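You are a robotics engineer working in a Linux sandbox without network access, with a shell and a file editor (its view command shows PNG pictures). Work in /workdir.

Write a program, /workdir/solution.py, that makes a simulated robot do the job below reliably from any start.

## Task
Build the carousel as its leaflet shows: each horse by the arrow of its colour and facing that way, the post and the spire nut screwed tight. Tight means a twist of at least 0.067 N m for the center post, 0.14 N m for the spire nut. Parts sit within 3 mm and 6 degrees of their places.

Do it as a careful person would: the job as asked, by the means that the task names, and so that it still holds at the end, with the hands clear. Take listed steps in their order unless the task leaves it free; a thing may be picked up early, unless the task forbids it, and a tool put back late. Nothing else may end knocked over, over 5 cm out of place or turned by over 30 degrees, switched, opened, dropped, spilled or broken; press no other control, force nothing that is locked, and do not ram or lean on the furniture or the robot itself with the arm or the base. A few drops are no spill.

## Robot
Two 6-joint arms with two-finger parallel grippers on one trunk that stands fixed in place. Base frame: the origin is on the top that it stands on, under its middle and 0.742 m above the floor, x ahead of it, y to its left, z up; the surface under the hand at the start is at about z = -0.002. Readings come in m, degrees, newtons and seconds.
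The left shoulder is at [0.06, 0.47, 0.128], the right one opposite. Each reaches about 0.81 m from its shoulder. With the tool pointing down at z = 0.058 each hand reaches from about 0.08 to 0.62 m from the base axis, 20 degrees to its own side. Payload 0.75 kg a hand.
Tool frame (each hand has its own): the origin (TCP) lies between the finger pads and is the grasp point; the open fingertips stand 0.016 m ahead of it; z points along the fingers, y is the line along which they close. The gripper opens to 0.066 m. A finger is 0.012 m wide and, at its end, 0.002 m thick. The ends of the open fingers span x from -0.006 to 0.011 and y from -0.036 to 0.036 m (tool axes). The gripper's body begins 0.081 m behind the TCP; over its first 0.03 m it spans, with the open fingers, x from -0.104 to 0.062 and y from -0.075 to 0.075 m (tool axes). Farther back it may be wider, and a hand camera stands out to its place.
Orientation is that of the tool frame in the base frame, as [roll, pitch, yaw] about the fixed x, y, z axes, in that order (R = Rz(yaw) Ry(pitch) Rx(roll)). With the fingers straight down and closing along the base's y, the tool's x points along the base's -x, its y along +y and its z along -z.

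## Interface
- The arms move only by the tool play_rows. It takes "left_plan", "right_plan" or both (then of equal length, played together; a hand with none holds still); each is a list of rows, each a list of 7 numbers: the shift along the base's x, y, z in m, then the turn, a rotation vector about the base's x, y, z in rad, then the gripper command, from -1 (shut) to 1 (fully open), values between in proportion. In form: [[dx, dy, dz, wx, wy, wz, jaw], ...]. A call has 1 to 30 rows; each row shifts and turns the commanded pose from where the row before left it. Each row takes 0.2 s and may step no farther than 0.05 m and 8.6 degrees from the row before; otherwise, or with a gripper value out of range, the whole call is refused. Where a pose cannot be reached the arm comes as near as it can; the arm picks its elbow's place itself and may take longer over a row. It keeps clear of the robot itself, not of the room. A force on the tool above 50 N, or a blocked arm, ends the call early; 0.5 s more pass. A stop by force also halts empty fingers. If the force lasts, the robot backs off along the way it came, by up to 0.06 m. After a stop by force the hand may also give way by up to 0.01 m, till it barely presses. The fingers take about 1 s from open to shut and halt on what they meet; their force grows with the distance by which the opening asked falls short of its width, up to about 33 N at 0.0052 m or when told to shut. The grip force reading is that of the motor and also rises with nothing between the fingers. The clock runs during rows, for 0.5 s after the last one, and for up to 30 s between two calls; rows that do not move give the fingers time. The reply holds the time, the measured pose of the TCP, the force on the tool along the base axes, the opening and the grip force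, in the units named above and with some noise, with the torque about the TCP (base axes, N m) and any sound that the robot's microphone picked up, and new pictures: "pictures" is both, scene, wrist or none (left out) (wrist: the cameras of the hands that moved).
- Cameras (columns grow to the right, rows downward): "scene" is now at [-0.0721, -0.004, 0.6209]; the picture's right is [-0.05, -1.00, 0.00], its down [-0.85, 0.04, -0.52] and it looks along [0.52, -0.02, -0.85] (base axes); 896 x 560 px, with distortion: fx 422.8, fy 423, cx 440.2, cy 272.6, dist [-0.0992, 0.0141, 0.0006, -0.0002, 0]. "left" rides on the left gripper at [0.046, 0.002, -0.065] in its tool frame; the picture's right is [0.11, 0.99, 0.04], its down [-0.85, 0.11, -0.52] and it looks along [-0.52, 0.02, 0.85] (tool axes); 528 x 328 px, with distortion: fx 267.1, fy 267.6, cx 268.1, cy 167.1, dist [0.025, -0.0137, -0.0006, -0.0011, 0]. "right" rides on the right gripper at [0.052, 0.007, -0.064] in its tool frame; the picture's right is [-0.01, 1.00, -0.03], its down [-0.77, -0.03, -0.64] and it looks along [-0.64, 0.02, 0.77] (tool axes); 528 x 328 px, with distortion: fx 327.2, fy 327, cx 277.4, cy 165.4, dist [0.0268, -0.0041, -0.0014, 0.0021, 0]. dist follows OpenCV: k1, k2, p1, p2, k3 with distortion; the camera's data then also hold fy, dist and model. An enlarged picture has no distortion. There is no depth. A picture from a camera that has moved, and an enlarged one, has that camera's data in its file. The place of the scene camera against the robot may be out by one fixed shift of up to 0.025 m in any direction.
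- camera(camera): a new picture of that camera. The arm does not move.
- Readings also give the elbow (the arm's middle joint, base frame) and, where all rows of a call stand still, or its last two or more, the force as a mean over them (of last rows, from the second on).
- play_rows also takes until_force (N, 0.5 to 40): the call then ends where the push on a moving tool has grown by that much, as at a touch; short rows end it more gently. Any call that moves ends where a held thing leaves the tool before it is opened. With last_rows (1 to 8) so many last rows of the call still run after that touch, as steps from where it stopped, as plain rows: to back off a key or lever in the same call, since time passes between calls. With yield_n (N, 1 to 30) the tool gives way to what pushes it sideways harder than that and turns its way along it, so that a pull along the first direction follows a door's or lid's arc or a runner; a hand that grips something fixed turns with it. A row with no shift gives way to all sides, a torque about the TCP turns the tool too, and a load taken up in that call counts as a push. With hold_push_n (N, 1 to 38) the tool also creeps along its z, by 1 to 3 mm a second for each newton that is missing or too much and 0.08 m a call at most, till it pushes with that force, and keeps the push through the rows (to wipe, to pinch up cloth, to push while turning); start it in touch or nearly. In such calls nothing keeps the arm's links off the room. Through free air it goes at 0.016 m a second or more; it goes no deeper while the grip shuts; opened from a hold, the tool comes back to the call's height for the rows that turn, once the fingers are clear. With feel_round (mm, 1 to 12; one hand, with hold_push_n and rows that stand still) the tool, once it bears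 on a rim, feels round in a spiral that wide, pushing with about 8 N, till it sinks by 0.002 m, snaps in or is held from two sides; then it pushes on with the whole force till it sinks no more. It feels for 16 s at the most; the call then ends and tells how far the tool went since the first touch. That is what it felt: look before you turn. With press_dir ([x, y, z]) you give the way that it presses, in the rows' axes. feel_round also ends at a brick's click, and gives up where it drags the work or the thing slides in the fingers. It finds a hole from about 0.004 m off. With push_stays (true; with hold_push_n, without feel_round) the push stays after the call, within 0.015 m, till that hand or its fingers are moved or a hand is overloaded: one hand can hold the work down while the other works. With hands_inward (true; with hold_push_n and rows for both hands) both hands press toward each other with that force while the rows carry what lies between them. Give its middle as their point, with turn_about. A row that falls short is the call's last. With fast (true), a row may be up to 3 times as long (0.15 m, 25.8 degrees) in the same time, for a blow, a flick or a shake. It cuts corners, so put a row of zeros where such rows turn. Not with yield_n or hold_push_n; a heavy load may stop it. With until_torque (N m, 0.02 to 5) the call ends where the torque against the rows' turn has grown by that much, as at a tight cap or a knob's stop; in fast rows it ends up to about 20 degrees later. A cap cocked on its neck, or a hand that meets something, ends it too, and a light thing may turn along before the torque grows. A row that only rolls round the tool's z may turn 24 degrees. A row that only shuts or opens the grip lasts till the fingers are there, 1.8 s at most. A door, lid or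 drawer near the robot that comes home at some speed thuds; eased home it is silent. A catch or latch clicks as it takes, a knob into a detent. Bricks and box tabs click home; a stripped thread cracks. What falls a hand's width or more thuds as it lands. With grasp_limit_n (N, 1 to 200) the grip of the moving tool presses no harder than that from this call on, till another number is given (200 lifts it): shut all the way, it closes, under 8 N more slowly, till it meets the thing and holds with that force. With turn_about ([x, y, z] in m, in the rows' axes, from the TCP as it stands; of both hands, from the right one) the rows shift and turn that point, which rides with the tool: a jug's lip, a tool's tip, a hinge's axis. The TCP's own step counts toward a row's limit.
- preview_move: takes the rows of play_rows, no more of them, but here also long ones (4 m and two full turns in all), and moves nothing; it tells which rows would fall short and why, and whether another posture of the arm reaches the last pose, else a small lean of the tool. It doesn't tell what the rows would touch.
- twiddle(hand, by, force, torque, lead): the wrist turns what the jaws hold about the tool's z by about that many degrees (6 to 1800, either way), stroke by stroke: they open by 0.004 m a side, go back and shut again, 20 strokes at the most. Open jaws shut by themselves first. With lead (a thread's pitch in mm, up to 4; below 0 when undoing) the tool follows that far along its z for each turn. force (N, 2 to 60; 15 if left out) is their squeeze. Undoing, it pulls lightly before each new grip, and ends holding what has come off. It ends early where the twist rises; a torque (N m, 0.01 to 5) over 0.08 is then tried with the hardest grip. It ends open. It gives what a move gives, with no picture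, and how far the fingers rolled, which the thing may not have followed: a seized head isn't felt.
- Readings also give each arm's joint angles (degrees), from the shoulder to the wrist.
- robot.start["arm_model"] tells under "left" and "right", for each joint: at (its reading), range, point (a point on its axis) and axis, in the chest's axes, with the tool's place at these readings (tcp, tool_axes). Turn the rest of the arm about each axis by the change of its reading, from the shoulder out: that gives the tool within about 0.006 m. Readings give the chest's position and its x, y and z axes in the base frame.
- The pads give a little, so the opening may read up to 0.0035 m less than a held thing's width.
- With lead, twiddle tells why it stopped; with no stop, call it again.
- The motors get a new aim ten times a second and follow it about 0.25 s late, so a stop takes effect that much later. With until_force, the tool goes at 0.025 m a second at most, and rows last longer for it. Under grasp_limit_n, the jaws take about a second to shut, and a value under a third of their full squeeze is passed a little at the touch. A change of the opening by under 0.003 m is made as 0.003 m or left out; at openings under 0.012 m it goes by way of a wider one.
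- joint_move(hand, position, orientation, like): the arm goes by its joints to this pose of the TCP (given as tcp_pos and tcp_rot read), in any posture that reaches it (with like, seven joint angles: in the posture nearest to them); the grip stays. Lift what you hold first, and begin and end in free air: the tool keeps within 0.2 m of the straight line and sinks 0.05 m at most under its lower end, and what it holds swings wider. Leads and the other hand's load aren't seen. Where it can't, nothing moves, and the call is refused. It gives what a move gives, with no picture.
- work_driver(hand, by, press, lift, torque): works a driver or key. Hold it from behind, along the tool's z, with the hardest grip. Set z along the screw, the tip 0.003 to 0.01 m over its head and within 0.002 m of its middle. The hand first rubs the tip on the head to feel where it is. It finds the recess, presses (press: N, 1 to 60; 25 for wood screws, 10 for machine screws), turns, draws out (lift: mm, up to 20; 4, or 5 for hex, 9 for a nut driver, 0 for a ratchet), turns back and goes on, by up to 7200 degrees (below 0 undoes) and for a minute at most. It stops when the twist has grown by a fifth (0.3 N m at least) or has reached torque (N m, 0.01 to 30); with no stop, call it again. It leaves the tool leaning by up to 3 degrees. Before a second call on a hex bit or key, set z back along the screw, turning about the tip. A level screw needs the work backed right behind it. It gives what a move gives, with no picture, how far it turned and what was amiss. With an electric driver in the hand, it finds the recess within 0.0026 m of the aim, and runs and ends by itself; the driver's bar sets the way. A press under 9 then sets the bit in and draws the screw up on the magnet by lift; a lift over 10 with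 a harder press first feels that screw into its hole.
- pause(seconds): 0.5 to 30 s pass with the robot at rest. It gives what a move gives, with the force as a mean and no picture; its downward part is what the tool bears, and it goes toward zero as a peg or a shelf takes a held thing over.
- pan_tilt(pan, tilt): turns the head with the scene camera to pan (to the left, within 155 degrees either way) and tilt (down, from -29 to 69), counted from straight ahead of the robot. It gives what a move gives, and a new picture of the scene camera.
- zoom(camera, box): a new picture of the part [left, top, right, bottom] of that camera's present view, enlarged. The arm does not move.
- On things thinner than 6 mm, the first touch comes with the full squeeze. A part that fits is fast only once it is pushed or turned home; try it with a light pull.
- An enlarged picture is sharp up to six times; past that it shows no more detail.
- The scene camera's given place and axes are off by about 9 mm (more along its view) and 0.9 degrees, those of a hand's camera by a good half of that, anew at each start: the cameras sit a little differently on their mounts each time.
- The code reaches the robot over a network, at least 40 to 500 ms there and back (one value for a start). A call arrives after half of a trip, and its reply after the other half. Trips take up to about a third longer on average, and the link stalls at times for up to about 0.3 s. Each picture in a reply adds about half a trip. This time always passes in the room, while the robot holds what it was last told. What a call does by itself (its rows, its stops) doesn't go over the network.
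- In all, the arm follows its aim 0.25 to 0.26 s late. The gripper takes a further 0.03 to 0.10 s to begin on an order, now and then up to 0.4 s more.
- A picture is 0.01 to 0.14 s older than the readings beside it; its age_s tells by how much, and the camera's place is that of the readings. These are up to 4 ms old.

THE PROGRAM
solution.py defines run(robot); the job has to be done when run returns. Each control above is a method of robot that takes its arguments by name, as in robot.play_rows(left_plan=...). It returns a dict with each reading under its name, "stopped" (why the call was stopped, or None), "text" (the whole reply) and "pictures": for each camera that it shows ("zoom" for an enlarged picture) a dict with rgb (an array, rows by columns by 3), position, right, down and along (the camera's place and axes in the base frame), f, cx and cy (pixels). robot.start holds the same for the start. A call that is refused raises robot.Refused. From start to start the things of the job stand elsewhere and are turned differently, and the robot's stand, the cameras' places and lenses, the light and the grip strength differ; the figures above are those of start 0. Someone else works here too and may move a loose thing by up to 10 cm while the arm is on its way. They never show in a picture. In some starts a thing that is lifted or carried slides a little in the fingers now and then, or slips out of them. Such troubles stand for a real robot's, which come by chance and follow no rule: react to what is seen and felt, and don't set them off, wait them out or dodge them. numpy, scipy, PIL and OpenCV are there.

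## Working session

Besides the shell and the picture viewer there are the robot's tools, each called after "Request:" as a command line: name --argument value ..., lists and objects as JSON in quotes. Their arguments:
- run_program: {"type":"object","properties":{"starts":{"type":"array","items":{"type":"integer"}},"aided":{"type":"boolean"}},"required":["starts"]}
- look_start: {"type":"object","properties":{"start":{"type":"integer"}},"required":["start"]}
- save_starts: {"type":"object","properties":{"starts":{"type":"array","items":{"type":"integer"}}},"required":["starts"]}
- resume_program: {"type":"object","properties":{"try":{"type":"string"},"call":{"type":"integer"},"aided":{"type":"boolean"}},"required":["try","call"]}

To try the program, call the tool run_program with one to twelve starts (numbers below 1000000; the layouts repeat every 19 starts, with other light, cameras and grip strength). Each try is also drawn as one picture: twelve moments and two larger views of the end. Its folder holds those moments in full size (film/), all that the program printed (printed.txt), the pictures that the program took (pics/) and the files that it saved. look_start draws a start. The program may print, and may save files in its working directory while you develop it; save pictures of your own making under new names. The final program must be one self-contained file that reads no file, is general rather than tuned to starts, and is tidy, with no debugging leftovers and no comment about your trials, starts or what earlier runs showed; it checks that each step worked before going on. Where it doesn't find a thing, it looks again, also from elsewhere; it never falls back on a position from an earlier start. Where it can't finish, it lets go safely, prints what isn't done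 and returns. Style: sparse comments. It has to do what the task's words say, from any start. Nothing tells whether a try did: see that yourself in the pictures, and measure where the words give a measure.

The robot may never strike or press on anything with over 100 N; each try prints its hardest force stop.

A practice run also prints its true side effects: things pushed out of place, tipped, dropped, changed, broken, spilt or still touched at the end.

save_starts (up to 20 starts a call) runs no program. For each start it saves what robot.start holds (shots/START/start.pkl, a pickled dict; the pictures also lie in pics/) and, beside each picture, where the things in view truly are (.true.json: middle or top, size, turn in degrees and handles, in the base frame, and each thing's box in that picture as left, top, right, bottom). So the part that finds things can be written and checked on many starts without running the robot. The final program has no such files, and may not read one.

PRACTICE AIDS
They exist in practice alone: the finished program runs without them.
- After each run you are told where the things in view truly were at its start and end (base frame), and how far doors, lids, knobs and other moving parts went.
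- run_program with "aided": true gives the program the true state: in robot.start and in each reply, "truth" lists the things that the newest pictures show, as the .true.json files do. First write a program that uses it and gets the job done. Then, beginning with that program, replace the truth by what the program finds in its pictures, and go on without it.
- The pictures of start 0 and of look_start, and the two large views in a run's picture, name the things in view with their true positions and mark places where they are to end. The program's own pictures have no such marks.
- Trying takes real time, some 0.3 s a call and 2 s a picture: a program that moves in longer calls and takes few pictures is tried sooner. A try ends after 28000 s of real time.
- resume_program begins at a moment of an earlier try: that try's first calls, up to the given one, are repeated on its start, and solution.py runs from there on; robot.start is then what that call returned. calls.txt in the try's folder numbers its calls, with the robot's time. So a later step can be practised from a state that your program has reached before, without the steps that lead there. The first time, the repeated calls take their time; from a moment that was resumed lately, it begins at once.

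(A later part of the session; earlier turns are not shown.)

```bash
cd /workdir && cat src/k_*.py src/l_*.py
```

```text
# ---------------------------------------------------------------- finding the things

# Against the table, in logarithms: red over green, blue over green, and brightness.
TINTS = {"wood": (.42, -.52, -.1), "brass": (.34, -.9, -.45), "cream": (.17, -.23, .5), "red": (.85, -.1, 0),
         "teal": (-.48, -.13, -.13), "black": (.25, -.25, -.95), "pink": (.56, -.05, .3), "green": (-.4, -.6, -.3),
         "white": (.18, -.25, .5), "blue": (-.3, .35, -.15), "yellow": (.33, -1.1, .1)}


def tints_of(view):
    r, g, b = np.moveaxis(np.log(cv2.GaussianBlur(view.rgb.astype(np.float32), (0, 0), .8) + 4), 2, 0)
    return np.dstack([r - g, b - g, (r + g + b) / 3])


def unlikeness(tints, name):
    """Shade and gloss change how bright and how deep a colour is far more than its hue."""
    d, hue = tints - TINTS[name], np.array(TINTS[name][:2])
    deep, off = d[..., :2] @ unit(hue), d[..., :2] @ (unit(hue)[::-1] * [1, -1])
    return (deep / (.03 + .28 * norm(hue))) ** 2 + (off / (.06 + .12 * norm(hue))) ** 2 + (d[..., 2] / .4) ** 2


def filling(shape, points, count=40):
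    """Points spread through a shape, and its outermost points."""
    random = np.random.default_rng(2)
    P = random.uniform(points.min(0), points.max(0), (40000, 3))
    P = P[shape.depth(np.eye(4), P) > 0]
    ways = random.normal(size=(60, 3)) / P.std(0)
    return P[:count], P[np.unique(np.argmax(P @ ways.T, 0))]


def surround(px, margin):
    """For each set of pixels, a ring round it."""
    ways = np.array([heading(a)[:2] for a in np.arange(0, 360, 30) * DEG])
    ring = np.take_along_axis(px, np.argmax(px @ ways.T, 1)[..., None], 1) + margin * ways
    return np.hstack([ring, (ring + np.roll(ring, 1, 1)) / 2])


class Overview:
    """A wide picture, in which colours suggest where a thing may be."""

    def __init__(self, bench, camera):
        self.bench, self.camera, self.view = bench, camera, camera.shot()
        self.px = np.stack(np.meshgrid(*[np.arange(1, n, 3.) for n in self.view.size]), -1)
        self.ground = self.view.on_level(self.px, bench.table)
        self.near = norm(self.ground[..., :2] - [.2, 0]) < .85
        tints = tints_of(self.view)
        middle = self.bare() & (norm((self.ground[..., :2] - [.27, 0]) * [2, 1]) < .4)
        seen = self.view.sample(self.px, tints)[middle if middle.sum() > 200 else self.near]
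        self.cloth = np.median(seen, 0)
        self.cloth = np.median(seen[np.argsort(norm(seen - self.cloth))[:len(seen) // 2]], 0)
        self.tints = tints - self.cloth
        self.light, self.chroma = self.tints[..., 2], norm(self.tints[..., :2])
        detail = cv2.GaussianBlur(np.abs(self.light - cv2.GaussianBlur(self.light, (0, 0), 2)), (0, 0), 1)
        self.odd = np.clip(np.maximum(self.chroma, detail) / .07 - 1, 0, 1)

    def bare(self):
        """Where neither the robot nor a known thing is in the way."""
        screen, rays = self.bench.screen(), self.ground - self.view.eye
        return ~np.array([screen(P, self.view) for P in self.view.eye + rays / np.maximum(norm(rays)[..., None] / 1.2, 1)])

    def table(self):
        tints = self.view.sample(self.px, cv2.GaussianBlur(self.tints, (0, 0), 2))
        labels = ndimage.label(ndimage.binary_opening(self.near & (norm(tints * [1, 1, .14]) < .1), iterations=2))[0]
        sizes = np.bincount(labels.ravel())
        return self.ground[(labels > 0) & (sizes[labels] > .1 * sizes[1:].max())]

    def likeness(self, tints):
        """How much each pixel stands out from the table, in one of some colours."""
        like = np.minimum(2 * np.exp(-.5 * np.min([unlikeness(self.tints, name) for name in tints], 0)), 1)
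        return ndimage.grey_closing(self.odd * (.4 + .6 * like), 7)

    def masked(self, image, mask):
        mask = cv2.resize(ndimage.binary_erosion(mask).astype(np.float32), self.view.size)
        return np.dstack([image * mask, mask]).astype(np.float32)

    def leaflet(self):
        """The pose in which a board of about the leaflet's size covers most print and least else, or None."""
        ink = (ndimage.grey_closing(self.light, 5) - self.light > .07) & (ndimage.minimum_filter(self.chroma, 5) > .1)
        page = ndimage.maximum_filter(ndimage.grey_closing(ink, 45), 13) * self.likeness(["cream"])
        gains = self.masked(page - .6, self.bare())
        board = apply(SLANT, [(0, y, z) for z in np.arange(15, 300, 30) for y in np.linspace(-197, 197, 14)]) * MM
        random, best = np.random.default_rng(4), np.array([.25, 0, 0, 1])
        for wide in np.r_[1, 1, 1, .5 * .85 ** np.arange(22)]:
            tried = np.vstack([best, best + wide * random.uniform(-1, 1, (800, 4)) * [.5, .4, 1.2, .4]])
            tried[:, 3] = tried[:, 3].clip(.92, 1.08)
            poses = [pose(rz(np.arctan2(y, x) + turn), (x, y, self.bench.table)) for x, y, turn, _ in tried]
            P = np.array([apply(T, board * size) for T, size in zip(poses, tried[:, 3])])
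            rays, normals = P - self.view.eye, np.cross(P[:, [13]] - P[:, :1], P[:, [-1]] - P[:, :1])
            areas = np.maximum(np.sum(rays * normals, 2), 0) / norm(rays) ** 3
            scores = np.mean(self.view.sample(self.view.project(P), gains)[..., 0] * areas, 1)
            best = tried[scores.argmax()]
        return poses[scores.argmax()] if scores.max() > .012 else None

    def suggest(self, thing, shape, tints, level):
        """Poses on a level, and their middles, that put a shape where the picture has its colours; the best first."""
        bench = self.bench
        maps = self.masked(self.likeness(tints), (self.bare() | (level > bench.table)) & (bench.inland(self.ground) > 0))
        px = np.argwhere(cv2.GaussianBlur(maps[..., 0], (0, 0), 2) > .2)[:, ::-1]
        px = np.random.default_rng(3).permutation(px)[:3000]
        inner, outer = filling(shape, apply(inv(thing.T), thing.points()))
        finds = []
        for k, rest in enumerate(thing.kind.rests if len(px) else []):
            rest = pose(rest[:3, :3], rest[:3, 3] * Shape.mm + level * Z)
            middle = apply(rest, inner.mean(0))
            at = self.view.on_level(px, middle[2])
            share = thing.kind.symmetry if tilt_of(rest) < .1 else 1
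            for T in spin(shifted(rest, -middle), 0 * Z, np.arange(0, 360 * share + 1, 9) * DEG):
                a, b = (self.view.project(at[:, None] + apply(T, P)) for P in (inner, outer))
                a, b = (self.view.sample(px, maps).mean(1) for px in (np.hstack([a, surround(b, -2)]), surround(b, 5)))
                score = a[:, 0] / (a[:, 1] + .35) - .6 * b[:, 0] / (b[:, 1] + .35) - .07 * k
                score[bench.inland(at) < 0] = 0
                finds += [(score[i], shifted(T, at[i]), at[i]) for i in np.argsort(-score)[:500] if score[i] > .15]
        finds.sort(key=lambda f: -f[0])
        apart = max(1.5 * norm(inner.std(0)[:2]), .015)
        solids = Solids(bench.clutter([bench.leaflet]) + [s for arm in bench.arms for s in pedestal(arm)])
        while finds:
            score, T, middle = finds.pop(0)
            if solids.distances(apply(T, outer)).min() > -.012:
                trace("  suggest", thing.name, float(score), middle * 1000)
                yield T, middle
                finds = [f for f in finds if norm(f[2] - middle) > apart or abs(f[1][2, :3] - T[2, :3]).max() > .1]


class Survey:
    def __init__(self, bench):
        self.bench, self.base = bench, bench.things["base"]
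        self.before = None

    def fence(self, overview):
        """There may be walls, so the hands stay over the table and the robot's own feet."""
        def outline(P):
            return cv2.approxPolyDP(cv2.convexHull(P[:, :2].astype(np.float32)), .015, True)[:, 0].astype(float)

        bench, table = self.bench, overview.table()
        own = [c + .19 * heading(a) for a in np.arange(8) * np.pi / 4
               for arm in bench.arms for c in (arm.kin.shoulder - .1 * X, arm.kin.shoulder + .18 * X)]
        bench.outline, corners = outline(table), outline(np.vstack([table, own]))
        bench.fences = [s for a, b in zip(corners, np.roll(corners, -1, 0)) for s in stood(
            [box((0, -.2, -.1), (norm(b - a), 0, 1))], pose(rz(np.arctan2(*(b - a)[::-1])), [*a, 0]), 1)]

    def built(self, thing):
        """A thing's shape and colours, with the round parts that are on it if it is the base."""
        if thing is not self.base:
            return thing.kind.shape, thing.kind.tints + thing.name.split()[:-1]
        parts = [t for t in self.bench.standing() if t.carrier is thing and t.kind.is_round]
        pieces = [placed(p, pose(t.local[:3, :3], t.local[:3, 3] / Shape.mm)) for t in parts for p in t.kind.shape.pieces]
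        return Shape(PLINTH, *PLATFORM.pieces, *pieces), [name for t in [thing] + parts for name in t.kind.tints]

    def match(self, thing, view, reach, variants=None, lift=1.5 * MM):
        """Fit a thing near its present pose, to within reach."""
        screen = self.bench.screen([t for t in self.bench.things.values() if thing in (t, t.carrier)])
        shape, grain = self.built(thing)[0], MM * (1 + (np.ptp(thing.points(), axis=0)[:2].max() > .1))
        loose = stiffness([reach, reach, lift], [.02, .02, 3 if variants else .1])
        thing.T = seek(shape, thing.T, view, loose, reach, grain, variants, screen).T
        fit = Fit(shape, thing.T, [view], thing.belief(3 * MM, lift, .01, .03), 2 * grain, screen)
        trace("  match", thing.name, fit, fit.T[:3, 3] * 1000, "yaw %.0f" % (yaw_of(fit.T) / DEG))
        thing.T = fit.T
        return fit

    def read_arrows(self, view, cloth):
        """Note the order of the arrows' colours, and turn the base's frame so that black comes first."""
        tints, costs = tints_of(view) - cloth, np.zeros((6, 6))
        for i in range(6):
            P = apply(self.base.T @ pose(rz(i * 60 * DEG)), np.array([(63, y, 0) for y in range(-13, 11)]) * Shape.mm)
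            P = P[~self.bench.screen([self.base])(P, view) & view.inside(view.project(P))]
            if len(P) > 8:
                costs[i] = [np.log1p(unlikeness(np.median(view.sample(view.project(P), tints), 0), c)) for c in COLOURS]
        if costs.any(1).all() and not any(t.carrier is self.base for t in self.bench.standing()):
            places = linear_sum_assignment(costs.T)[1]
            self.bench.arrows = dict(zip(COLOURS, (places - places[0]) % 6))
        turn = np.argmin([costs[(np.array(list(self.bench.arrows.values())) + k) % 6, range(6)].sum() + (k > 0) for k in range(6)])
        trace('  arrows', costs.argmin(1), costs.min(1), turn)
        self.base.T = self.base.T @ pose(rz(turn * 60 * DEG))

    def on_level(self, thing, overview, level, tries):
        shape, tints = self.built(thing)
        for T, middle in itertools.islice(overview.suggest(thing, shape, tints, level), tries):
            thing.T = T
            radius = norm(thing.points() - middle).max()
            share = thing.kind.symmetry if tilt_of(T) < .1 else 1
            variants = spin(T, middle, np.arange(-np.pi * share, np.pi * share, (2 * MM + .03 * radius) / radius))
            view, lift = overview.camera.shot(middle, 1.1 * radius + .015), 1.5 * MM
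            if not self.bench.calibrated:
                lift = .05 if thing is self.base else .008
                if thing is self.base:
                    variants = [shifted(V, k * (middle - view.eye)) for V in variants for k in np.linspace(-.12, .12, 9)]
            fit = self.match(thing, view, .012 + .15 * radius, variants, lift)
            if fit.share > .5 and fit.support > 45:
                if thing is self.base:
                    self.read_arrows(view, overview.cloth)
                return True
        return False

    def in_seats(self, parts, seats, overview):
        """Look for lost parts of one kind in some seats. Horses are told apart by the colours of their bodies."""
        probe, finds, views = parts[0], [], {}
        for seat in seats:
            probe.T = seat.T
            key = tuple(seat.T[:3, 3].round(3))
            views[key] = view = views.get(key) or overview.camera.shot(probe.points(), .012)
            fit = self.match(probe, view, 4 * MM)
            if fit.share > .45 and fit.support > 40:
                body = apply(fit.T, np.array([(x, 0, 46) for x in (-14, -12, -10, 9, 11, 13)] + [(13, 0, 54), (15, 0, 59)]) * Shape.mm)
                finds.append((fit.share, key, seat, fit.T, np.median(view.sample(view.project(body), tints_of(view)), 0) - overview.cloth))
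        finds = list({f[1]: f for f in sorted(finds, key=lambda f: f[0])}.values())
        costs = [[np.log1p(unlikeness(f[4], p.name.split()[0])) - 5 * f[0] if p.name in HORSES else -f[0] for f in finds] for p in parts]
        for i, k in zip(*linear_sum_assignment(np.reshape(costs, (len(parts), -1)))):
            seat, parts[i].T, parts[i].found = finds[k][2], finds[k][3], True
            parts[i].pass_to(seat.holder, seat.free)
            trace("  seated", parts[i].name, finds[k][4], float(finds[k][0]))

    def search(self, overview, names, tries=4):
        """Look for those of some things that are lost. Returns the names of those that still are."""
        bench = self.bench
        for thing in map(bench.things.get, names):
            for holder in ("rack", "holder", "base") if bench.calibrated else ():
                seats = bench.seats(thing) + [seat for seat in thing.headed if thing.name not in HORSES]
                if not thing.found:
                    self.in_seats([t for t in bench.things.values() if t.kind is thing.kind and not t.found],
                                  [seat for seat in seats if seat.holder.name == holder], overview)
            levels = [bench.table] + [self.base.T[2, 3]] * bool(thing.headed)
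            thing.found = thing.found or any(self.on_level(thing, overview, level, tries) for level in levels)
        return [name for name in names if not bench.things[name].found]

    def turn_head(self, pan, tilt):
        self.bench.scene.lens = View(self.bench.robot.pan_tilt(pan=pan, tilt=tilt)["pictures"]["scene"])

    def find_leaflet(self, overview):
        leaflet, known = self.bench.leaflet, self.bench.leaflet.found
        leaflet.found = False
        T = overview.leaflet()
        leaflet.T, leaflet.found = (leaflet.T, known) if T is None else (T, True)
        return leaflet.found

    def first(self):
        """Find the big things roughly, and leave the head turned so that it sees them."""
        bench, post = self.bench, self.bench.things["post"]
        ahead = bench.robot.start["head pan, tilt"]
        for turn in (ahead, (0, 48), (0, 69), (90, 69), (-90, 69)):
            self.turn_head(*turn)
            if self.find_leaflet(Overview(bench, bench.scene)):
                break
        for turn in (ahead, (0, 60), (-25, 58), (25, 58), (0, 69)):
            self.turn_head(*turn)
            for thing in bench.things.values():
                thing.found = False
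            overview = Overview(bench, bench.scene)
            self.fence(overview)
            if self.search(overview, ["base"]):
                continue
            eye, at = overview.view.eye, self.base.T[:3, 3]
            scale = (eye[2] - bench.table) / (eye[2] - at[2] + 59 * Shape.mm)
            self.base.T, Shape.mm = shifted(self.base.T, (scale - 1) * (at - eye)), Shape.mm * scale
            if len(self.search(overview, ["disc", "canopy", "rack", "holder"])) < 2 and bench.seats(post):
                post.T, post.found = bench.seats(post)[0].T, True
                return
        raise Mishap("the kit isn't in sight")

    def register(self):
        """Put the head's camera right by the platform, which the hands have measured."""
        scene = self.bench.scene
        view = scene.shot(self.base.T[:3, 3], .13)
        variants = [shifted(self.base.T, k * (self.base.T[:3, 3] - view.eye)) for k in (-.04, -.02, 0, .02, .04)]
        fit = seek(PLATFORM, self.base.T, view, stiffness(.03, .03), .05, 2 * MM, variants, self.bench.screen([self.base]))
        trace("scene", fit, mmdeg(offset(self.base.T, fit.T)), Shape.mm * 1000)
        if fit.share < .5:
            raise Mishap("the head and the hands don't agree on the platform")
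        scene.fix = inv(scene.lens.told) @ self.base.T @ inv(fit.T) @ view.T
        self.bench.table, self.bench.calibrated = self.base.T[2, 3] - 59 * Shape.mm, True
        for thing in self.bench.things.values():
            thing.found = thing is self.base
        self.bench.leaflet.T = scene.T @ inv(view.T) @ self.bench.leaflet.T

    def recheck(self, thing, cloth):
        """Whether a thing is still where it was. What the hands measured stays, unless it has plainly shifted."""
        if thing is self.base:
            self.bench.spun(-30, 30)
        T, view = thing.T, self.bench.scene.shot(thing.points(), .015)
        fit = self.match(thing, view, 4 * MM if thing.carrier else 8 * MM)
        seen, miss = fit.count > (120 if thing.name in HORSES else 60), offset(T, fit.T)
        if not seen or thing.carrier or fit.share < .5 or (norm(miss[:3]) < 4 * MM and norm(miss[3:]) < 3 * DEG):
            thing.T = T
        if thing is self.base and fit.share > .5:
            self.read_arrows(view, cloth)
        return not seen or fit.share > (.42 if thing.carrier else .5)

    def refresh(self, needed, doubted=()):
        """With the arms drawn back, see what has changed, and find it again."""
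        bench = self.bench
        for arm in bench.arms:
            bench.park(arm)
        overview = Overview(bench, bench.scene)
        if self.before is None:
            self.fence(overview)
            self.find_leaflet(overview)
        else:
            changed = (norm(cv2.GaussianBlur(overview.tints - self.before, (0, 0), 1)) > .2).astype(np.float32)
            for thing in bench.standing():
                P = apply(thing.T, np.vstack(filling(thing.kind.shape, apply(inv(thing.T), thing.points()))))
                share = overview.view.sample(overview.view.project(P), changed).mean()
                if thing is bench.leaflet:
                    if share > .1:
                        self.find_leaflet(overview)
                elif (share > .05 or thing in doubted) and (thing.carrier is None or thing.carrier.found) and not self.recheck(thing, overview.cloth):
                    thing.found = False
                    thing.pass_to(None)
        self.before = overview.tints
        self.search(overview, THINGS)
        for spot in [t.T[:3, 3] for t in needed if t.headed] + [(x, y, 0) for x in (.4, .18) for y in (0, .3, -.3)]:
            for arm in sorted(bench.arms, key=lambda a: norm(a.kin.shoulder - spot)):
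                q = None if all(t.found for t in needed) else bench.vantage(arm, [*spot[:2], .07], (80, 60, 45), (.3, .36))
                if q is not None and not arm.load:
                    arm.grip(Arm.OPEN)
                    bench.travel(arm, q, .04)
                    self.search(Overview(bench, arm.camera), THINGS, 2)
                    bench.park(arm)
        for thing in needed:
            if not thing.found:
                raise Mishap(f"the {thing.name} isn't to be found")


# ---------------------------------------------------------------- choosing hands and grasps

LEANS = np.array([0, 10, 20, 30, 40, 50, 62, 75, 90, 105, 120]) * DEG
AZIMUTHS = np.arange(0, 360, 15) * DEG
REGRASP = 3.


def beyond(excess, scale):
    return (max(excess, 0) / scale) ** 2


def awkwardness(arm, q):
    """A stretched arm is sloppy, and a wrist that is straight or far turned leaves no room for corrections."""
    return (beyond(60 * DEG + arm.kin.bend - q[2], 20 * DEG) + beyond(abs(q[4] - 72 * DEG) - 36 * DEG, 15 * DEG)
            + beyond(abs(q[3]), 130 * DEG) + beyond(abs(q[5]) - 110 * DEG, 70 * DEG))


class Planner:
    def __init__(self, bench, part):
        self.bench, self.part = bench, part
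        self.spaces = [Space(arm, bench.space(arm, [part], alone=True).solids, part.kind.opening) for arm in bench.arms]
        own, balls = Solids(part.solids(np.eye(4))), self.spaces[0].balls
        grasps = {(i, roll, k): Grasp(part.kind, AZIMUTHS[k], LEANS[i], roll * np.pi)
                  for i, roll, k in np.ndindex(len(LEANS), 2, len(AZIMUTHS))}
        self.grasps = {key: g for key, g in grasps.items() if own.gap(apply(g.T, balls[:, :3]), balls[:, 3]) > 1.5 * MM}

    def price(self, space, T, tool, back, free):
        """How bad it is to take the part from a pose, or to leave it there, with the tool like that."""
        arm = space.arm
        qs = list(itertools.takewhile(lambda q: q is not None, map(arm.solve, [tool, shifted(tool, (free + .015) * Z), tool @ back])))
        if len(qs) < 3 or np.ptp(qs, axis=0).max() > 75 * DEG:
            return np.inf
        tips, rest = space.gaps(qs[0])
        if tips < .5 * MM or rest < 2 * MM or (rest := min(rest, space.gaps(qs[1])[1], space.gaps(qs[2])[1])) < 2 * MM:
            return np.inf
        return (max(awkwardness(arm, q) for q in qs) + beyond(4 * MM - tips, 3 * MM) + beyond(15 * MM - rest, 7 * MM)
                + .5 * self.bench.masks(arm, qs[1], T[:3, 3] + np.outer([free, free + .012], Z)))

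    def prices(self, T, free):
        """For each arm, lean, roll and azimuth."""
        prices = np.full((2, len(LEANS), 2, len(AZIMUTHS)), np.inf)
        for (side, space), (key, grasp) in itertools.product(enumerate(self.spaces), self.grasps.items()):
            prices[side][key] = self.price(space, T, T @ grasp.T, grasp.back, free) + beyond(LEANS[key[0]], 80 * DEG)
        return prices

    def relays(self):
        """Places where the part can wait for another grasp: free seats, or clear spots on the table."""
        bench, part = self.bench, self.part
        places = bench.seats(part)
        rests = [T for T in part.kind.rests if (not places if tilt_of(T) < .1 else tilt_of(part.T) > 1 or part.carrier in bench.arms)]
        P = np.array([(x, y, bench.table + .015) for x in np.arange(.05, .55, .02) for y in np.arange(-.4, .41, .02)])
        solids = Solids(bench.clutter([part]) + pedestal(bench.arms[0]) + pedestal(bench.arms[1]))
        room = np.min([solids.distances(P).min(1), solids.distances(P + .06 * Z).min(1), bench.inland(P)], 0)
        room[solids.block(P, bench.scene.T[:3, 3]) | ~bench.scene.covers(P, 30)] = 0
        left, right = (np.abs(norm((P - arm.kin.shoulder)[:, :2]) - .4) for arm in bench.arms)
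        for rest in rests:
            rest = pose(rest[:3, :3], rest[:3, 3] * Shape.mm)
            points = apply(rest @ inv(part.T), part.points()) * [1, 1, 0]
            spare = room - norm(points - points.mean(0)).max()
            for i in {np.argmax(np.minimum(spare, .07) - .3 * far - (spare < .02)) for far in (left, right, np.maximum(left, right))}:
                if spare[i] > .02:
                    T = shifted(rest, P[i] - .015 * Z - points.mean(0))
                    places += [Place(None, V) for V in spin(T, P[i], np.arange(0, 6, 1.57 if tilt_of(T) > .1 else 6))]
        return places

    def leg(self, a, b):
        """The best way between two places with these prices: its price, arm, grasp and the part's turn on arrival."""
        both = np.array([a + np.roll(b, -n, -1) for n in range(len(AZIMUTHS) if self.part.kind.is_round else 1)])
        turn, side, *key = np.unravel_index(both.argmin(), both.shape)
        return both.min(), self.bench.arms[side], self.grasps.get(tuple(key)), AZIMUTHS[turn]

    def leg_in_hand(self, place):
        arm = self.part.carrier
        space, turns = self.spaces[self.bench.arms.index(arm)], AZIMUTHS if self.part.kind.is_round else [0]
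        prices = [self.price(space, place.T, place.T @ pose(rz(a)) @ inv(self.part.local), arm.grasp.back, place.free) for a in turns]
        return min(prices), arm, arm.grasp, turns[np.argmin(prices)]

    def way(self, goal):
        """The first leg of the best way to a place: the arm, its grasp, the part's turn on arrival, and where it ends."""
        part, held = self.part, self.part.carrier in self.bench.arms
        places, prices = [None, goal], [None if held else self.prices(part.T, part.sunk)]
        for direct in (True, False):
            places += [] if direct else self.relays()
            prices += [self.prices(place.T, place.free) for place in places[len(prices):]]
            legs, costs = {}, np.zeros((len(places),) * 2)
            for i, j in itertools.product(range(len(places)), range(1, len(places))):
                legs[i, j] = self.leg_in_hand(places[j]) if prices[i] is None else self.leg(prices[i], prices[j])
                costs[j, i] = legs[i, j][0] + REGRASP
            totals, after = dijkstra(costs, indices=1, return_predecessors=True)
            if totals[0] < 2.2 * REGRASP:
                break
        if np.isinf(totals[0]):
            raise Mishap(f"no hand can bring the {part.name} to its place")
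        trace("plan", part.name, totals[0] - REGRASP, legs[0, after[0]][1].side, "lean %d" % round(180 - tilt_of(legs[0, after[0]][2].T) / DEG), "relay" * int(after[0] > 1))
        return *legs[0, after[0]][1:], places[after[0]]

    def strokes(self):
        """The arm, lean, roll and the first and last azimuth for turning the upright part clockwise."""
        prices = self.prices(pose(p=self.part.T[:3, 3]), -.01)
        options = [(prices[side, i, roll, k - np.arange(count + 1)].max() + 6 / count + count * LEANS[i] ** 2 / 4,
                    side, LEANS[i], roll * np.pi, AZIMUTHS[k], AZIMUTHS[k] - AZIMUTHS[count])
                   for side, i, roll, k in np.argwhere(prices < 10) for count in range(2, 11)]
        price, side, *stroke = min(options, default=(np.inf, 0))
        if np.isinf(price):
            raise Mishap(f"no hand can turn the {self.part.name}")
        trace("strokes", price, side, np.array(stroke) / DEG)
        return self.bench.arms[side], *stroke
```

```bash
cd /workdir && cat src/m_*.py src/x_*.py; cat dev.py lg.py fv.py pl.sh
```

```text
# ---------------------------------------------------------------- taking, placing and screwing

class Watch:
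    """Cameras trained on a place. Each is tied to the place's marks, so that they all agree there."""

    def __init__(self, bench, place, part):
        self.bench, self.place, self.part = bench, place, part
        self.on_rod = len(place.marked) > 1
        self.cameras, self.ties = [bench.scene], {}

    @property
    def mouth(self):
        return self.place.T[:3, 3] + self.place.free * Z

    def post(self, arm, poses):
        """Bring the other hand's camera to where it sees the place from the side, while an arm works in some poses."""
        bench, other, path = self.bench, arm.other, arm.path(poses)
        solids = [s for q in path for s in bench.limbs(arm, q)]
        if arm.load:
            solids += self.part.solids(shifted(poses[-1] @ self.part.local, .03 * Z))
        points = self.mouth + np.outer([-.004 if self.on_rod else -.009, 0, .012], Z)
        eye = (poses[-1] @ arm.mount if bench.masks(arm, path[-1], points) > .5 else bench.scene.T)[:3, 3]
        first = unit((eye - self.mouth) * [1, 1, 0])
        if other.opening < Arm.OPEN:
            bench.park(other)
            other.grip(Arm.OPEN)
        q = bench.vantage(other, points, (8, 16, 26) if self.on_rod else (22, 32, 44), (.2, .24, .29, .36),
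                          lambda way: 1.5 * abs(way @ first), [self.part] + self.place.marked, solids)
        if q is not None:
            bench.travel(other, q)
            self.cameras = [bench.scene, other.camera]
        self.views(self.cameras, self.mouth)

    def views(self, cameras, points):
        points = np.vstack([self.mouth + .035 * np.array([X, -X, Y, -Y, -Z]), points])
        holder, views = self.place.holder, [camera.shot(points, .006) for camera in cameras]
        for view in views:
            told, *tie = self.ties.get(view.camera, [0])
            if np.allclose(told, view.T, atol=2e-4):
                view.T, view.slack = tie
            else:
                view.loosen(.8 * MM if view.camera.arm else 3 * MM)
        if holder:
            belief = holder.belief(1.5 * MM, .01 * MM, 1e-4, 1e-4 if self.on_rod else .03)
            for reach in (4 * MM, 9 * MM):
                fit = Fit(self.place.marks, holder.T, views, belief, reach, self.bench.screen(self.place.marked))
                trace("  marks", fit, mmdeg(offset(holder.T, fit.T))[[0, 1, 5]], *fit.shifts * 1000)
                if fit.share > .55 or fit.count < 40:
                    break
            if fit.share < .42 and fit.count >= 40:
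                raise Mishap(f"the {holder.name} isn't where it was")
            holder.T = fit.T
            for view, shift, slack in zip(views, fit.shifts, fit.slacks):
                view.T, view.slack = shifted(view.T, -shift), slack
                self.ties[view.camera] = view.camera.T, view.T, view.loosen(.12 * MM).slack
        return views

    def gauge(self, *more, doubt=3 * MM):
        """Measure the part, with more cameras if given. Returns how far it is beside its place, and how far above."""
        part, shape = self.part, self.part.kind.shape
        views = self.views(self.cameras + list(more), part.points())
        belief, screen = part.belief(doubt, doubt, 12 * doubt, 16 * doubt), self.bench.screen([part])
        fit = Fit(shape, part.T, views, belief, 4 * MM, screen)
        if part.carrier in self.bench.arms and (doubt > 3 * MM or fit.share < .55):
            tool = part.carrier.T @ pose(p=part.carrier.grasp.pinch)
            slid = [turned(part.T, a * DEG * tool[:3, 1], tool[:3, 3]) for a in range(-24, 25, 3)]
            belief, view = part.belief(.01, .01, .3, .3), max(fit.sights, key=lambda s: len(s.P)).view
            start = seek(shape, part.T, view, belief, .012, MM, slid, screen, 2).T
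            fit = max(fit, Fit(shape, part.T, views, belief, 5 * MM, screen, start), key=lambda f: f.share + .04 * (f is fit))
        trace("  gauge", fit, mmdeg(offset(part.T, fit.T)), "at", mmdeg(offset(self.place.T, fit.T))[:3], "tilt %.1f" % (tilt_of(fit.T) / DEG))
        if fit.share < .42 or fit.support < 25:
            raise Mishap(f"the {part.name} isn't where it should be")
        part.T = fit.T
        miss = part.T[:3, 3] - self.place.T[:3, 3]
        return norm(miss[:2]), miss[2]


def locate(bench, arm, part):
    """Measure a part from the hand that is about to take it."""
    views = [arm.camera.shot(part.points(), .02).loosen(0), bench.scene.shot(part.points(), .02).loosen(3 * MM)]
    belief, screen = part.belief(6 * MM, 1.5 * MM, .02, .1), bench.screen([part])
    fit = seek(part.kind.shape, part.T, views[0], belief, .012, MM, hidden=screen)
    fit = Fit(part.kind.shape, part.T, views, belief, 3 * MM, screen, fit.T)
    trace("  locate", fit, mmdeg(offset(part.T, fit.T)), fit.shifts[1] * 1000)
    if fit.shares[0] < .45 or fit.support < 30:
        raise Mishap(f"the {part.name} isn't where it was")
    part.T = fit.T


def take(bench, arm, part, grasp):
    arm.grip(part.kind.opening)
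    bench.travel(arm, arm.path([part.T @ grasp.T @ grasp.back])[0])
    locate(bench, arm, part)
    T, arm.grasp = part.T @ grasp.T, grasp
    arm.glide(T @ pose(p=-.02 * Z))
    arm.settle(T @ pose(p=-.02 * Z), grasp.pinch, 1.5 * MM, 2.5 * MM)
    arm.glide(T, 3 * MM)
    arm.settle(T, grasp.pinch, .8 * MM, 1.2 * MM)
    arm.grip(0)
    trace("  gap %.1f" % (arm.gap * 1000), mmdeg(offset(T, arm.T)))
    if not part.kind.fills(arm.gap):
        arm.grip(part.kind.opening)
        raise Mishap(f"the fingers missed the {part.name}")
    lift, arm.load = part.sunk + .015, part
    part.pass_to(arm, part.sunk)
    arm.glide(shifted(arm.T, lift * Z), 2.5 * MM, free=False)
    part.sunk = 0.


def release(arm, place):
    part, arm.load = arm.load, None
    part.pass_to(place.holder, place.free)
    arm.grip(part.kind.opening)
    arm.glide(arm.T @ arm.grasp.back, 4 * MM)
    arm.grasp = None


def put(bench, arm, place, turn):
    """Bring a held part to a place. It is dipped in, and lifted and aimed anew while it lands on the rim."""
    part = arm.load
    watch = Watch(bench, place, part)

    def tool(height, aside=0):
        return shifted(place.T @ pose(rz(turn)) @ inv(part.local), height * Z + aside)

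    if place.holder:
        watch.post(arm, [tool(0), tool(place.free + .014)])
    bench.travel(arm, arm.path([tool(place.free + .014)])[0], .02)
    if place.holder and bench.parked(arm.other):
        watch.post(arm, [tool(0), tool(place.free + .014)])
    aside, above = watch.gauge(arm.camera, doubt=4 * MM)
    if aside > 3 * MM:
        arm.glide(tool(max(above, place.free + .008)), 3 * MM)
    for attempt in range(12 * bool(place.holder)):
        part.sunk = place.free - place.entry + 6 * MM
        guess = .7 * MM * heading(2.4 * attempt) * (attempt > 3)
        if aside > .5 * MM or attempt % 2 == 0:
            arm.glide(tool(place.entry + 3.5 * MM, guess), 3 * MM, free=above > place.free + 5 * MM)
            arm.settle(tool(place.entry + 3.5 * MM, guess), part.local[:3, 3], .6 * MM, 2 * MM)
        arm.glide(tool(max(place.entry - 6 * MM, -2.5 * MM), guess), 2 * MM, free=False)
        aside, above = watch.gauge(arm.camera)
        if above < max(place.entry - 2.5 * MM, .7 * place.entry) and aside < min(3 * MM, place.entry):
            break
    else:
        if place.holder:
            raise Mishap(f"the {part.name} doesn't go in")
    for push in (1.5 * MM, 4 * MM, 7 * MM):
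        part.sunk = place.free
        arm.glide(tool(-push), 2.5 * MM, free=False)
        if not place.holder or watch.gauge()[1] < (2 * MM if watch.on_rod else MM):
            break
    release(arm, place)
    if place.holder:
        watch.gauge(arm.camera, doubt=MM)


def screw(bench, part, pitch, torque):
    """Turn a part down its thread stroke by stroke. The last lap goes in short steps and presses the base to the table.

    It is tight when it takes well over the torque, turns the pressed base along, or stays put under the hardest grip."""
    arm, lean, roll, first, last = Planner(bench, part).strokes()
    watch, grasp, middle = Watch(bench, bench.home(part), part), Grasp(part.kind, first, lean, roll), part.T[:3, 3]

    def tool(azimuth):
        crept = np.clip(part.T[:3, 3] - middle, -2 * MM, 2 * MM) * [1, 1, 0] * (first - azimuth) / (first - last)
        return pose(p=part.T[:3, 3] - crept) @ Grasp(part.kind, azimuth, lean, roll).T

    def turn(a, b, force):
        sunk = (apply(arm.T, grasp.pinch) - apply(tool(a), grasp.pinch)) * Z
        twist = arm.press(grasp.pinch, force, [shifted(tool(x), sunk) for x in between(a, b, int((a - b) / (6.5 * DEG)) + 1)])
        trace("  turn", (apply(arm.T, grasp.pinch) - apply(tool(b), grasp.pinch)) * 1000, "tw %.2f" % twist, "gap %.1f" % (arm.gap * 1000))
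        return twist

    watch.post(arm, [tool(a) for a in np.linspace(last, first, 4)])
    arm.grip(part.kind.opening)
    bench.travel(arm, arm.path([tool(first) @ grasp.back])[0])
    heights, tight = [watch.gauge(arm.camera)[1]], False
    arm.grasp, lap = grasp, int(2 * np.pi / (first - last)) + 1
    stops = np.linspace(first, last, int((first - last) / (14 * DEG)) + 1)
    arm.glide(tool(first), 4 * MM)
    while not tight:
        arm.settle(tool(first), grasp.pinch, MM, 1.5 * MM)
        arm.grip(0)
        if not part.kind.fills(arm.gap):
            raise Mishap(f"the fingers missed the {part.name}")
        if heights[-1] > (.8 * pitch if heights[-3:][0] - heights[-1] > pitch / lap else 2.5 * MM):
            turn(first, last, 1)
        else:
            tight = any(turn(a, b, 5) > torque + .14 or bench.spun(-45, 0) for a, b in zip(stops, stops[1:]))
        arm.grip(part.kind.opening)
        if not tight:
            arm.follow(arm.path([tool(x) for x in between(last, first, int((first - last) / (8 * DEG)) + 1)]))
            heights.append(watch.gauge(doubt=MM)[1])
            tight = len(heights) > lap and heights[-lap - 1] - heights[-1] < .35 * pitch
    arm.glide(arm.T @ grasp.back, 4 * MM)
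    arm.grasp = None
    trace("screwed", np.array(heights[-6:]) * 1000)
    if heights[-1] > 2.5 * MM:
        raise Mishap(f"the {part.name} doesn't run down its thread")


# ---------------------------------------------------------------- the job

STEPS = ["post", *HORSES, *STACK]
THREADS = {"post": (4.4, 1.25 * MM, .067), "nut": (7.1, MM, .14)}  # where it starts, its pitch and the torque


class Job:
    def __init__(self, robot):
        self.bench = Bench(robot)
        self.survey = Survey(self.bench)
        self.troubles = Mishap, robot.Refused
        self.done = []

    def retry(self, step, *args, tries=6):
        for attempt in range(tries):
            try:
                return step(*args)
            except self.troubles as trouble:
                trace("MISHAP", trouble)
                self.back_off()
                if attempt == tries - 1:
                    raise
                print(f"Trying again: {trouble}.")

    def back_off(self):
        """Draw the hands out of the work, and note a part that has left the fingers."""
        for arm in self.bench.arms:
            arm.grip(arm.opening)
            part = arm.load
            if part and arm.gap < part.kind.width * Shape.mm / 3:
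                part.pass_to(None)
                arm.load, part.found = None, False
                arm.grip(part.kind.opening)
            if arm.grasp:
                T = shifted(arm.T, (part.sunk + .012) * Z) if arm.load else arm.T @ arm.grasp.back
                if arm.solve(T, 0) is not None:
                    arm.glide(T, 3 * MM, free=False)
            if arm.load:
                part.sunk = 0.
            else:
                arm.grasp = None

    def prepare(self):
        bench = self.bench
        for arm in bench.arms:
            bench.park(arm)
        self.survey.first()
        calibration = Calibration(bench)
        for arm in bench.arms:
            calibration.run(arm)
            bench.park(arm)
        self.survey.register()

    def install(self, part):
        bench, base = self.bench, self.bench.things["base"]
        start, *thread = THREADS.get(part.name, [0])
        for _ in range(4):
            self.survey.refresh([base, part], [base, part.carrier, part])
            if not bench.home(part).holds(part, (start + 2.5) * MM):
                goal = bench.home(part, start)
                arm, grasp, turn, place = Planner(bench, part).way(goal)
                if not arm.load:
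                    take(bench, arm, part, grasp)
                part.headed = [goal]
                put(bench, arm, place, turn)
            if bench.home(part).holds(part, (start + 2.5) * MM):
                if thread:
                    screw(bench, part, *thread)
                return self.done.append(part.name)
        raise Mishap(f"the {part.name} doesn't sit right")

    def build(self):
        self.retry(self.prepare, tries=3)
        checkpoint(self, "cal")
        self.go_on()

    def go_on(self):
        for name in STEPS[len(self.done):]:
            self.retry(self.install, self.bench.things[name])
            checkpoint(self, name.split()[0])
        for arm in self.bench.arms:
            self.bench.park(arm)

import pickle,time,os,sys
np.set_printoptions(precision=2,suppress=True,linewidth=200)
LOG=[]; _N=[0]; FITS={}
def draw(fit,k=1.5,crop=True,size=420):
    out=[]
    for s,sh in zip(fit.sights,fit.shifts):
        px=s.view.project(apply(fit.T,s.P)+sh); o=np.zeros(2); kk=k; sz=tuple((s.view.size*k).astype(int))
        if crop:
            c,w=((px.min(0)+px.max(0))/2,np.ptp(px,axis=0).max()*1.25+20) if len(px)>3 else (s.view.size/2,s.view.size[0])
            kk=size/w; o=c-w/2; sz=(size,size)
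        im=cv2.warpAffine(s.view.rgb,np.array([[kk,0,-o[0]*kk],[0,kk,-o[1]*kk]]),sz,flags=cv2.INTER_CUBIC)
        w=getattr(s,'weight',np.zeros(len(px)))
        for p,a in zip((px-o)*kk,w): cv2.circle(im,tuple(np.round(p*16).astype(int)),12,(0,255,0) if a>.5 else (255,0,255),-1,cv2.LINE_AA,4)
        cv2.putText(im,'%.2f n%d'%(w.mean() if len(w) else 0,len(w)),(3,14),0,.5,(255,255,0))
        out.append(im)
    return out
def trace(*a):
    o=[]
    for x in a:
        if isinstance(x,Fit):
            _N[0]+=1; o.append('[#%d %s n%d st%.0f]'%(_N[0],' '.join('%.2f'%s for s in x.shares),x.support,x.strain))
            if x.sights and not globals().get('OFFLINE'):
                FITS[_N[0]]=dict(T=x.T,mm=Shape.mm,shifts=x.shifts,views=[dict({k:v for k,v in s.view.__dict__.items() if k not in('camera','tensors','maps')},rgb=cv2.imencode('.jpg',s.view.rgb[:,:,::-1],[1,93])[1]) for s in x.sights])
                os.makedirs('fits',exist_ok=True); im=np.hstack(draw(x)); cv2.putText(im,'#%d'%_N[0],(3,410),0,.6,(255,255,0)); cv2.imwrite('fits/%03d.jpg'%_N[0],im[:,:,::-1])
        elif isinstance(x,float): o.append('%.2f'%x)
        else: o.append(str(x))
    print('c%d'%CALLS[0],*o,flush=True,file=sys.stdout if globals().get('OFFLINE') else open('trace.txt','a'))
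CALLS=[0]; WIRE=[]; WIRE_T=[0]
class Counted:
    def __init__(s,r): s.r=r; s.start=r.start; s.Refused=r.Refused; s.truth={}; s.keep(r.start)
    def keep(s,rep):
        t=rep.get('truth') or []
        for x in (t['things'] if isinstance(t,dict) else t): s.truth[x['name']]=x
    def __getattr__(s,n):
        if n.startswith('__') or n=='r': raise AttributeError(n)
        def f(**k):
            CALLS[0]+=1; rep=getattr(s.r,n)(**k); s.keep(rep); WIRE_T[0]=rep.get('time_s',WIRE_T[0]); n=='play_rows' and [trace('REPLY',l) for l in rep['text'].split('\n') if not l.startswith(('left','right','chest','head','time'))]; WIRE.append((n,k,{a:b for a,b in rep.items() if a not in('pictures','truth')})); return rep
        return f
def keep(tag,view,**more):
    v=object.__new__(View); v.__dict__.update({k:x for k,x in view.__dict__.items() if k not in('camera','tensors','maps')})
    LOG.append(dict(tag=tag,view=v.__dict__,mm=Shape.mm,**more))
def dump(): pickle.dump(FITS,open('fits.pkl','wb')); pickle.dump(LOG,open('log.pkl','wb')); pickle.dump(WIRE,open('wire.pkl','wb'))
def mmdeg(d): return d/np.r_[[MM]*3,[DEG]*3]
def truth_boxes(b):
    th=b.robot.truth; t=th['carousel base']; Shape.mm=MM*t['size'][0]/.16; b.table=t['foot_top_z'][0]; yaw=t['yaw']*DEG
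    c=np.array(t['centre'])-.008*heading(yaw+np.pi/2); c[2]=t['foot_top_z'][1]-.012
    def at(k,T): t=b.things.get(k) or b.leaflet; t.T=T; t.found=True
    at('base',pose(rz(yaw+120*DEG),c))
    for n,t in th.items():
        k=n.split()[-1]; R=rz(t['yaw']*DEG); p=np.r_[t['centre'][:2],t['foot_top_z'][0]]
        if k=='horse': n=n.replace(' carousel',''); at(n,pose(R,p)@pose(p=np.array([-1.5,0,10])*Shape.mm)); b.things[n].sunk=.01
        elif k=='holder': at('rack' if 'horse' in n else k,pose(R,p))
        elif k=='leaflet': at(k,pose(R@rz(np.pi/2),p)@pose(p=-t['size'][1]/2*X))
        elif k=='nut': R=R@ry(99*DEG); at(k,pose(R,np.r_[(p-R[:,2]*18.6*Shape.mm)[:2],b.table+11.7*Shape.mm]))
        elif k!='base': at(k,pose(R,p))
    b.things['post'].sunk=.025; b.outline=np.array([[0,-.6],[.65,-.6],[.65,.6],[0,.6]])

import json,glob,io
def fill_truth(robot):
    c=np.array(robot.truth['carousel base']['centre'][:2]) if 'carousel base' in robot.truth else None
    for n in range(19):
        th={}
        for f in glob.glob(f'/workdir/shots/{n+19}/pics/*.true.json')+glob.glob(f'/workdir/shots/{n}/pics/*.true.json'):
            for t in json.load(open(f))['things']: th[t['name']]=t
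        if all(norm(np.subtract(th[k]['centre'],t['centre'])[:2])<.003 for k,t in robot.truth.items() if k in th and 'horse' not in k):
            for k in th: robot.truth.setdefault(k,th[k])
            return n
class _P(pickle.Pickler):
    def persistent_id(s,o):
        if isinstance(o,Counted): return 'robot'
        if isinstance(o,type) and o.__name__=='Refused': return 'Refused'
        if isinstance(o,Kind):
            for k,v in KINDS.items():
                if v is o: return 'KINDS[%r]'%k
        if isinstance(o,(type,Shape)) or callable(o):
            for k,v in globals().items():
                if v is o and (isinstance(o,Shape) or getattr(o,'__module__','')==trace.__module__): return k
def checkpoint(b,name):
    f=open(name+'.state','wb'); _P(f).dump((b,Shape.mm,CALLS[0],b.bench.robot.truth)); f.close(); trace('CHECKPOINT',name,'t %d'%WIRE_T[0],'cpu %d'%time.process_time())
def restore(robot,path):
    u=pickle.Unpickler(open(glob.glob('/workdir/runs/'+path+'.state')[0],'rb')); u.persistent_load=lambda k: robot if k=='robot' else getattr(robot,'Refused',Mishap) if k=='Refused' else eval(k)
    b,Shape.mm,CALLS[0],robot.truth=u.load(); return b

def true_poses(b):
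    class B: pass
    f=B(); f.robot=b.robot; f.things={n:Thing(n) for n in THINGS+['leaflet']}; mm=Shape.mm
    truth_boxes(f); tm=Shape.mm; Shape.mm=mm
    return f,tm
def compare(b):
    f,tm=true_poses(b); D=f.things['base'].T@inv(b.things['base'].T); o=[]
    for n in THINGS+['leaflet']:
        a,t=b.things.get(n,b.leaflet),f.things[n]
        if not a.found: o.append(n+' LOST')
        elif t.found:
            A=a.T if n=='base' else D@a.T; d=mmdeg(offset(t.T,A)); k=a.kind
            ang=norm(swing(t.T[:3,2],A[:3,2]))/DEG if k.is_round else wrap((yaw_of(A)-yaw_of(t.T))/k.symmetry)*k.symmetry/DEG
            o.append('%s %.0f,%.0f,%.0f/%.0f'%(n.split()[0],*d[:3],ang))
        else: o.append(n+' notruth')
    trace('COMPARE scale %.3f'%(Shape.mm/tm),'; '.join(o))
def guarded(f):
    import traceback
    try: f()
    except Exception: trace('ERROR',traceback.format_exc()[-900:]); print(traceback.format_exc()[-300:])
    finally: dump()
import glob,pickle,json,sys,os,time
open('/tmp/all%d.py'%os.getppid(),'w').write(_src:=''.join(open(_f).read() for _f in sorted(glob.glob('/workdir/src/[a-x]_*.py')))); exec(compile(_src,'/tmp/all%d.py'%os.getppid(),'exec'))
np.set_printoptions(precision=2,suppress=True,linewidth=200)
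def load(png):
    d=json.load(open(png[:-4]+'.json')); d['rgb']=cv2.imread(png)[:,:,::-1]; return View(d)
def save(n,rgb): cv2.imwrite(f'/workdir/v/{n}.png',np.clip(rgb,0,255).astype(np.uint8)[:,:,::-1] if rgb.ndim==3 else rgb)
def rundir(n=None,s="*"):
    return sorted(glob.glob('/workdir/runs/*'))[-1] if n is None else glob.glob(f'/workdir/runs/{int(n):03d}_start{s}')[0]
def ortho(v,o,ex,ey,xr,yr,k=5,grid=10):
    xs=np.arange(xr[0]*k,xr[1]*k)/k; ys=np.arange(yr[1]*k,yr[0]*k,-1)/k
    P=np.array(o)+MM*(xs[None,:,None]*ex+ys[:,None,None]*ey)
    im=v.sample(v.project(P)).astype(np.uint8).copy(); o=im.copy()
    for i,x in enumerate(xs):
        if x%grid==0: cv2.line(o,(i,0),(i,9999),(0,255,255)); cv2.putText(im,'%d'%x,(i+2,10),0,.35,(255,255,0))
    for i,y in enumerate(ys):
        if y%grid==0: cv2.line(o,(0,i),(9999,i),(0,255,255)); cv2.putText(im,'%d'%y,(0,i-2),0,.35,(255,255,0))
    return (im*.75+o*.25).astype(np.uint8)
def grid(ims,cols):
    h=max(i.shape[0] for i in ims); w=max(i.shape[1] for i in ims)
    ims=[np.pad(i,((0,h-i.shape[0]),(0,w-i.shape[1]),(0,0))) for i in ims]
    while len(ims)%cols: ims.append(ims[0]*0)
    return np.vstack([np.hstack(ims[i:i+cols]) for i in range(0,len(ims),cols)])
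OFFLINE=True
def log(n=None,s="*"):
    L=pickle.load(open(rundir(n,s)+'/log.pkl','rb'))
    for e in L:
        v=object.__new__(View); v.__dict__.update(e['view']); e['view']=v
    return L
class Fake:
    Refused=Exception
    def __init__(s,n):
        s.start=pickle.load(open(f'/workdir/shots/{n}/start.pkl','rb')); s.truth={}
        for f in glob.glob(f'/workdir/shots/{n%19+19}/pics/*.true.json')+glob.glob(f'/workdir/shots/{n}/pics/*.true.json'):
            for t in json.load(open(f))['things']: s.truth[t['name']]=t
def view_of(r): return View(list(r['pictures'].values())[0])
def plot(series,w=560,h=330,title=''):
    im=np.full((h,w,3),255,np.uint8); A=np.vstack([np.c_[x,y] for x,y in series]); lo,hi=A.min(0),A.max(0)+1e-9
    for k,(x,y) in enumerate(series):
        p=((np.c_[x,y]-lo)/(hi-lo)*[w-20,-(h-40)]+[10,h-15]).astype(np.int32); c=[(0,0,255),(255,0,0),(0,150,0),(200,0,200),(0,150,150),(150,150,0)][k%6]
        cv2.polylines(im,[p],False,c,1,cv2.LINE_AA)
        for a in p: cv2.circle(im,tuple(map(int,a)),2,c,-1)
    cv2.putText(im,'%s x %.2f..%.2f y %.2f..%.2f'%(title,lo[0],hi[0],lo[1],hi[1]),(5,15),0,.45,(0,0,0))
    return im
def side(e,xr,yr,k,g=10,ex=None,o=None):
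    v=e['view']; T=e.get('T',e.get('tool')); o=T[:3,3] if o is None else o; s=e['mm']/MM; z=T[:3,2]*np.sign(T[2,2])
    ex=unit(np.cross(z,v.eye-o)) if ex is None else ex
    return ortho(v,o,ex*s,z*s,xr,yr,k,g)
def hs(*ims):
    h=max(i.shape[0] for i in ims); return np.hstack([np.pad(i,((0,h-i.shape[0]),(0,4),(0,0))) for i in ims])
def vs(*ims):
    w=max(i.shape[1] for i in ims); return np.vstack([np.pad(i,((0,4),(0,w-i.shape[1]),(0,0))) for i in ims])
def silhouette(v,solids,k=1):
    W,H=v.size; px=np.stack(np.meshgrid(np.arange(0,W,2),np.arange(0,H,2)),-1).astype(float); P=(v.eye+1.2*v.rays(px)).reshape(-1,3); S=Solids(solids)
    m=np.concatenate([S.block(p,v.eye) for p in np.array_split(P,20)]).reshape(px.shape[:2]).astype(np.uint8)
    im=cv2.resize((255*(v.rgb/255.)**.55).astype(np.uint8),None,fx=k,fy=k); m=cv2.resize(m,im.shape[1::-1],interpolation=cv2.INTER_NEAREST)
    cv2.drawContours(im,cv2.findContours(m,cv2.RETR_LIST,cv2.CHAIN_APPROX_NONE)[0],-1,(0,255,0),1); return im
import re
def fits(n,s):
    d=rundir(n,s); F=pickle.load(open(d+'/fits.pkl','rb'))
    for l in open(d+'/trace.txt'):
        m=re.match(r'c(\d+) +(.*?) \[#(\d+)',l)
        if m and int(m[3]) in F: F[int(m[3])].update(call=int(m[1]),tag=m[2])
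    return F
def views(f):
    out=[]; Shape.mm=f['mm']
    for d in f['views']:
        v=object.__new__(View); v.__dict__.update(d); v.rgb=cv2.imdecode(d['rgb'],1)[:,:,::-1].copy(); out.append(v)
    return out
def wire(n,s): return pickle.load(open(rundir(n,s)+'/wire.pkl','rb'))
import sys,re,glob
# lg.py RUN START [from_call to_call]: compact log
f=glob.glob('/workdir/runs/%03d_start%s/trace.txt'%(int(sys.argv[1]),sys.argv[2]))[0]; a,b=(map(int,sys.argv[3:5]) if len(sys.argv)>3 else (0,1e9)); out=''
r=lambda s,d=1:' '.join(('%.*f'%(d,float(x))).replace('0.','.',1) if abs(float(x))<1 else '%.*f'%(d,float(x)) for x in s.split())
for l in open(f):
    m=re.match(r'c(\d+) +(.*)',re.sub(' +',' ',l))
    if not m or not a<=int(m[1])<=b: continue
    t=m[2]; B=re.findall(r'\[(.*?)\]',t); k=t.split()[0]
    if k in('suggest','cal','seated','arrows'): continue
    if k in('gauge','marks','locate','match','spun'):
        F=B[0].split(); sh=[float(x) for x in F[1:-2]]; S='/'.join('%d'%(x*100) for x in sh)
    if k=='gauge': d=[float(x) for x in B[1].split()]; out+=' g%s %s(%s)%s'%(F[0],S,r(B[2]),(' t'+t.split()[-1] if float(t.split()[-1])>1.5 else '')+(' R%d'%max(map(abs,d[3:])) if max(map(abs,d[3:]))>3 else ''))
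    elif k=='marks': d=[float(x) for x in B[1].split()]; out+=' m%s %s(%s)'%(F[0],S,r(B[1])) if min(x for x in sh+[1] if x>0)<.55 or max(map(abs,d))>2 else ''
    elif k=='match': out+=' M:%s%s %s'%(t.split()[1],F[0],S) if sh[0]<.55 else ''
    elif k=='spun': out+=' s%s/%s'%(S,t.split()[-2]) if sh[0]>float(t.split()[-2])+.05 else ''
    elif k=='locate': out+=' loc%s %s(%s)'%(F[0],S,r(B[1],0))
    elif k=='turn': out+=' '+t.split()[-3].replace('0.','.')
    elif k=='gap': out+=' gap'+t.split()[1]
    elif k=='CHECKPOINT': out+=' ==c%s %s'%(m[1],t[11:])
    else: out+='\nc%s %s'%(m[1],t[:400])
print(out)
import sys,glob,cv2,numpy as np
# fv.py RUN START ids... -> v/a.png
d=glob.glob('runs/%03d_start%s'%(int(sys.argv[1]),sys.argv[2]))[0]; ims=[]
for n in sys.argv[3:]:
    im=cv2.imread(d+'/fits/%03d.jpg'%int(n)); ims+=np.split(im,im.shape[1]//420,1)
c=min(len(ims),4 if len(ims)<=12 else 6)
while len(ims)%c: ims.append(ims[0]*0)
im=np.vstack([np.hstack(ims[i:i+c]) for i in range(0,len(ims),c)])
if im.shape[1]>1700: im=cv2.resize(im,None,fx=1700/im.shape[1],fy=1700/im.shape[1],interpolation=cv2.INTER_AREA)
cv2.imwrite('v/a.png',im)
sed -E 's/ +/ /g; s/\[ /[/g; s/ \]/]/g' runs/$(printf %03d $1)_start$2/trace.txt
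```

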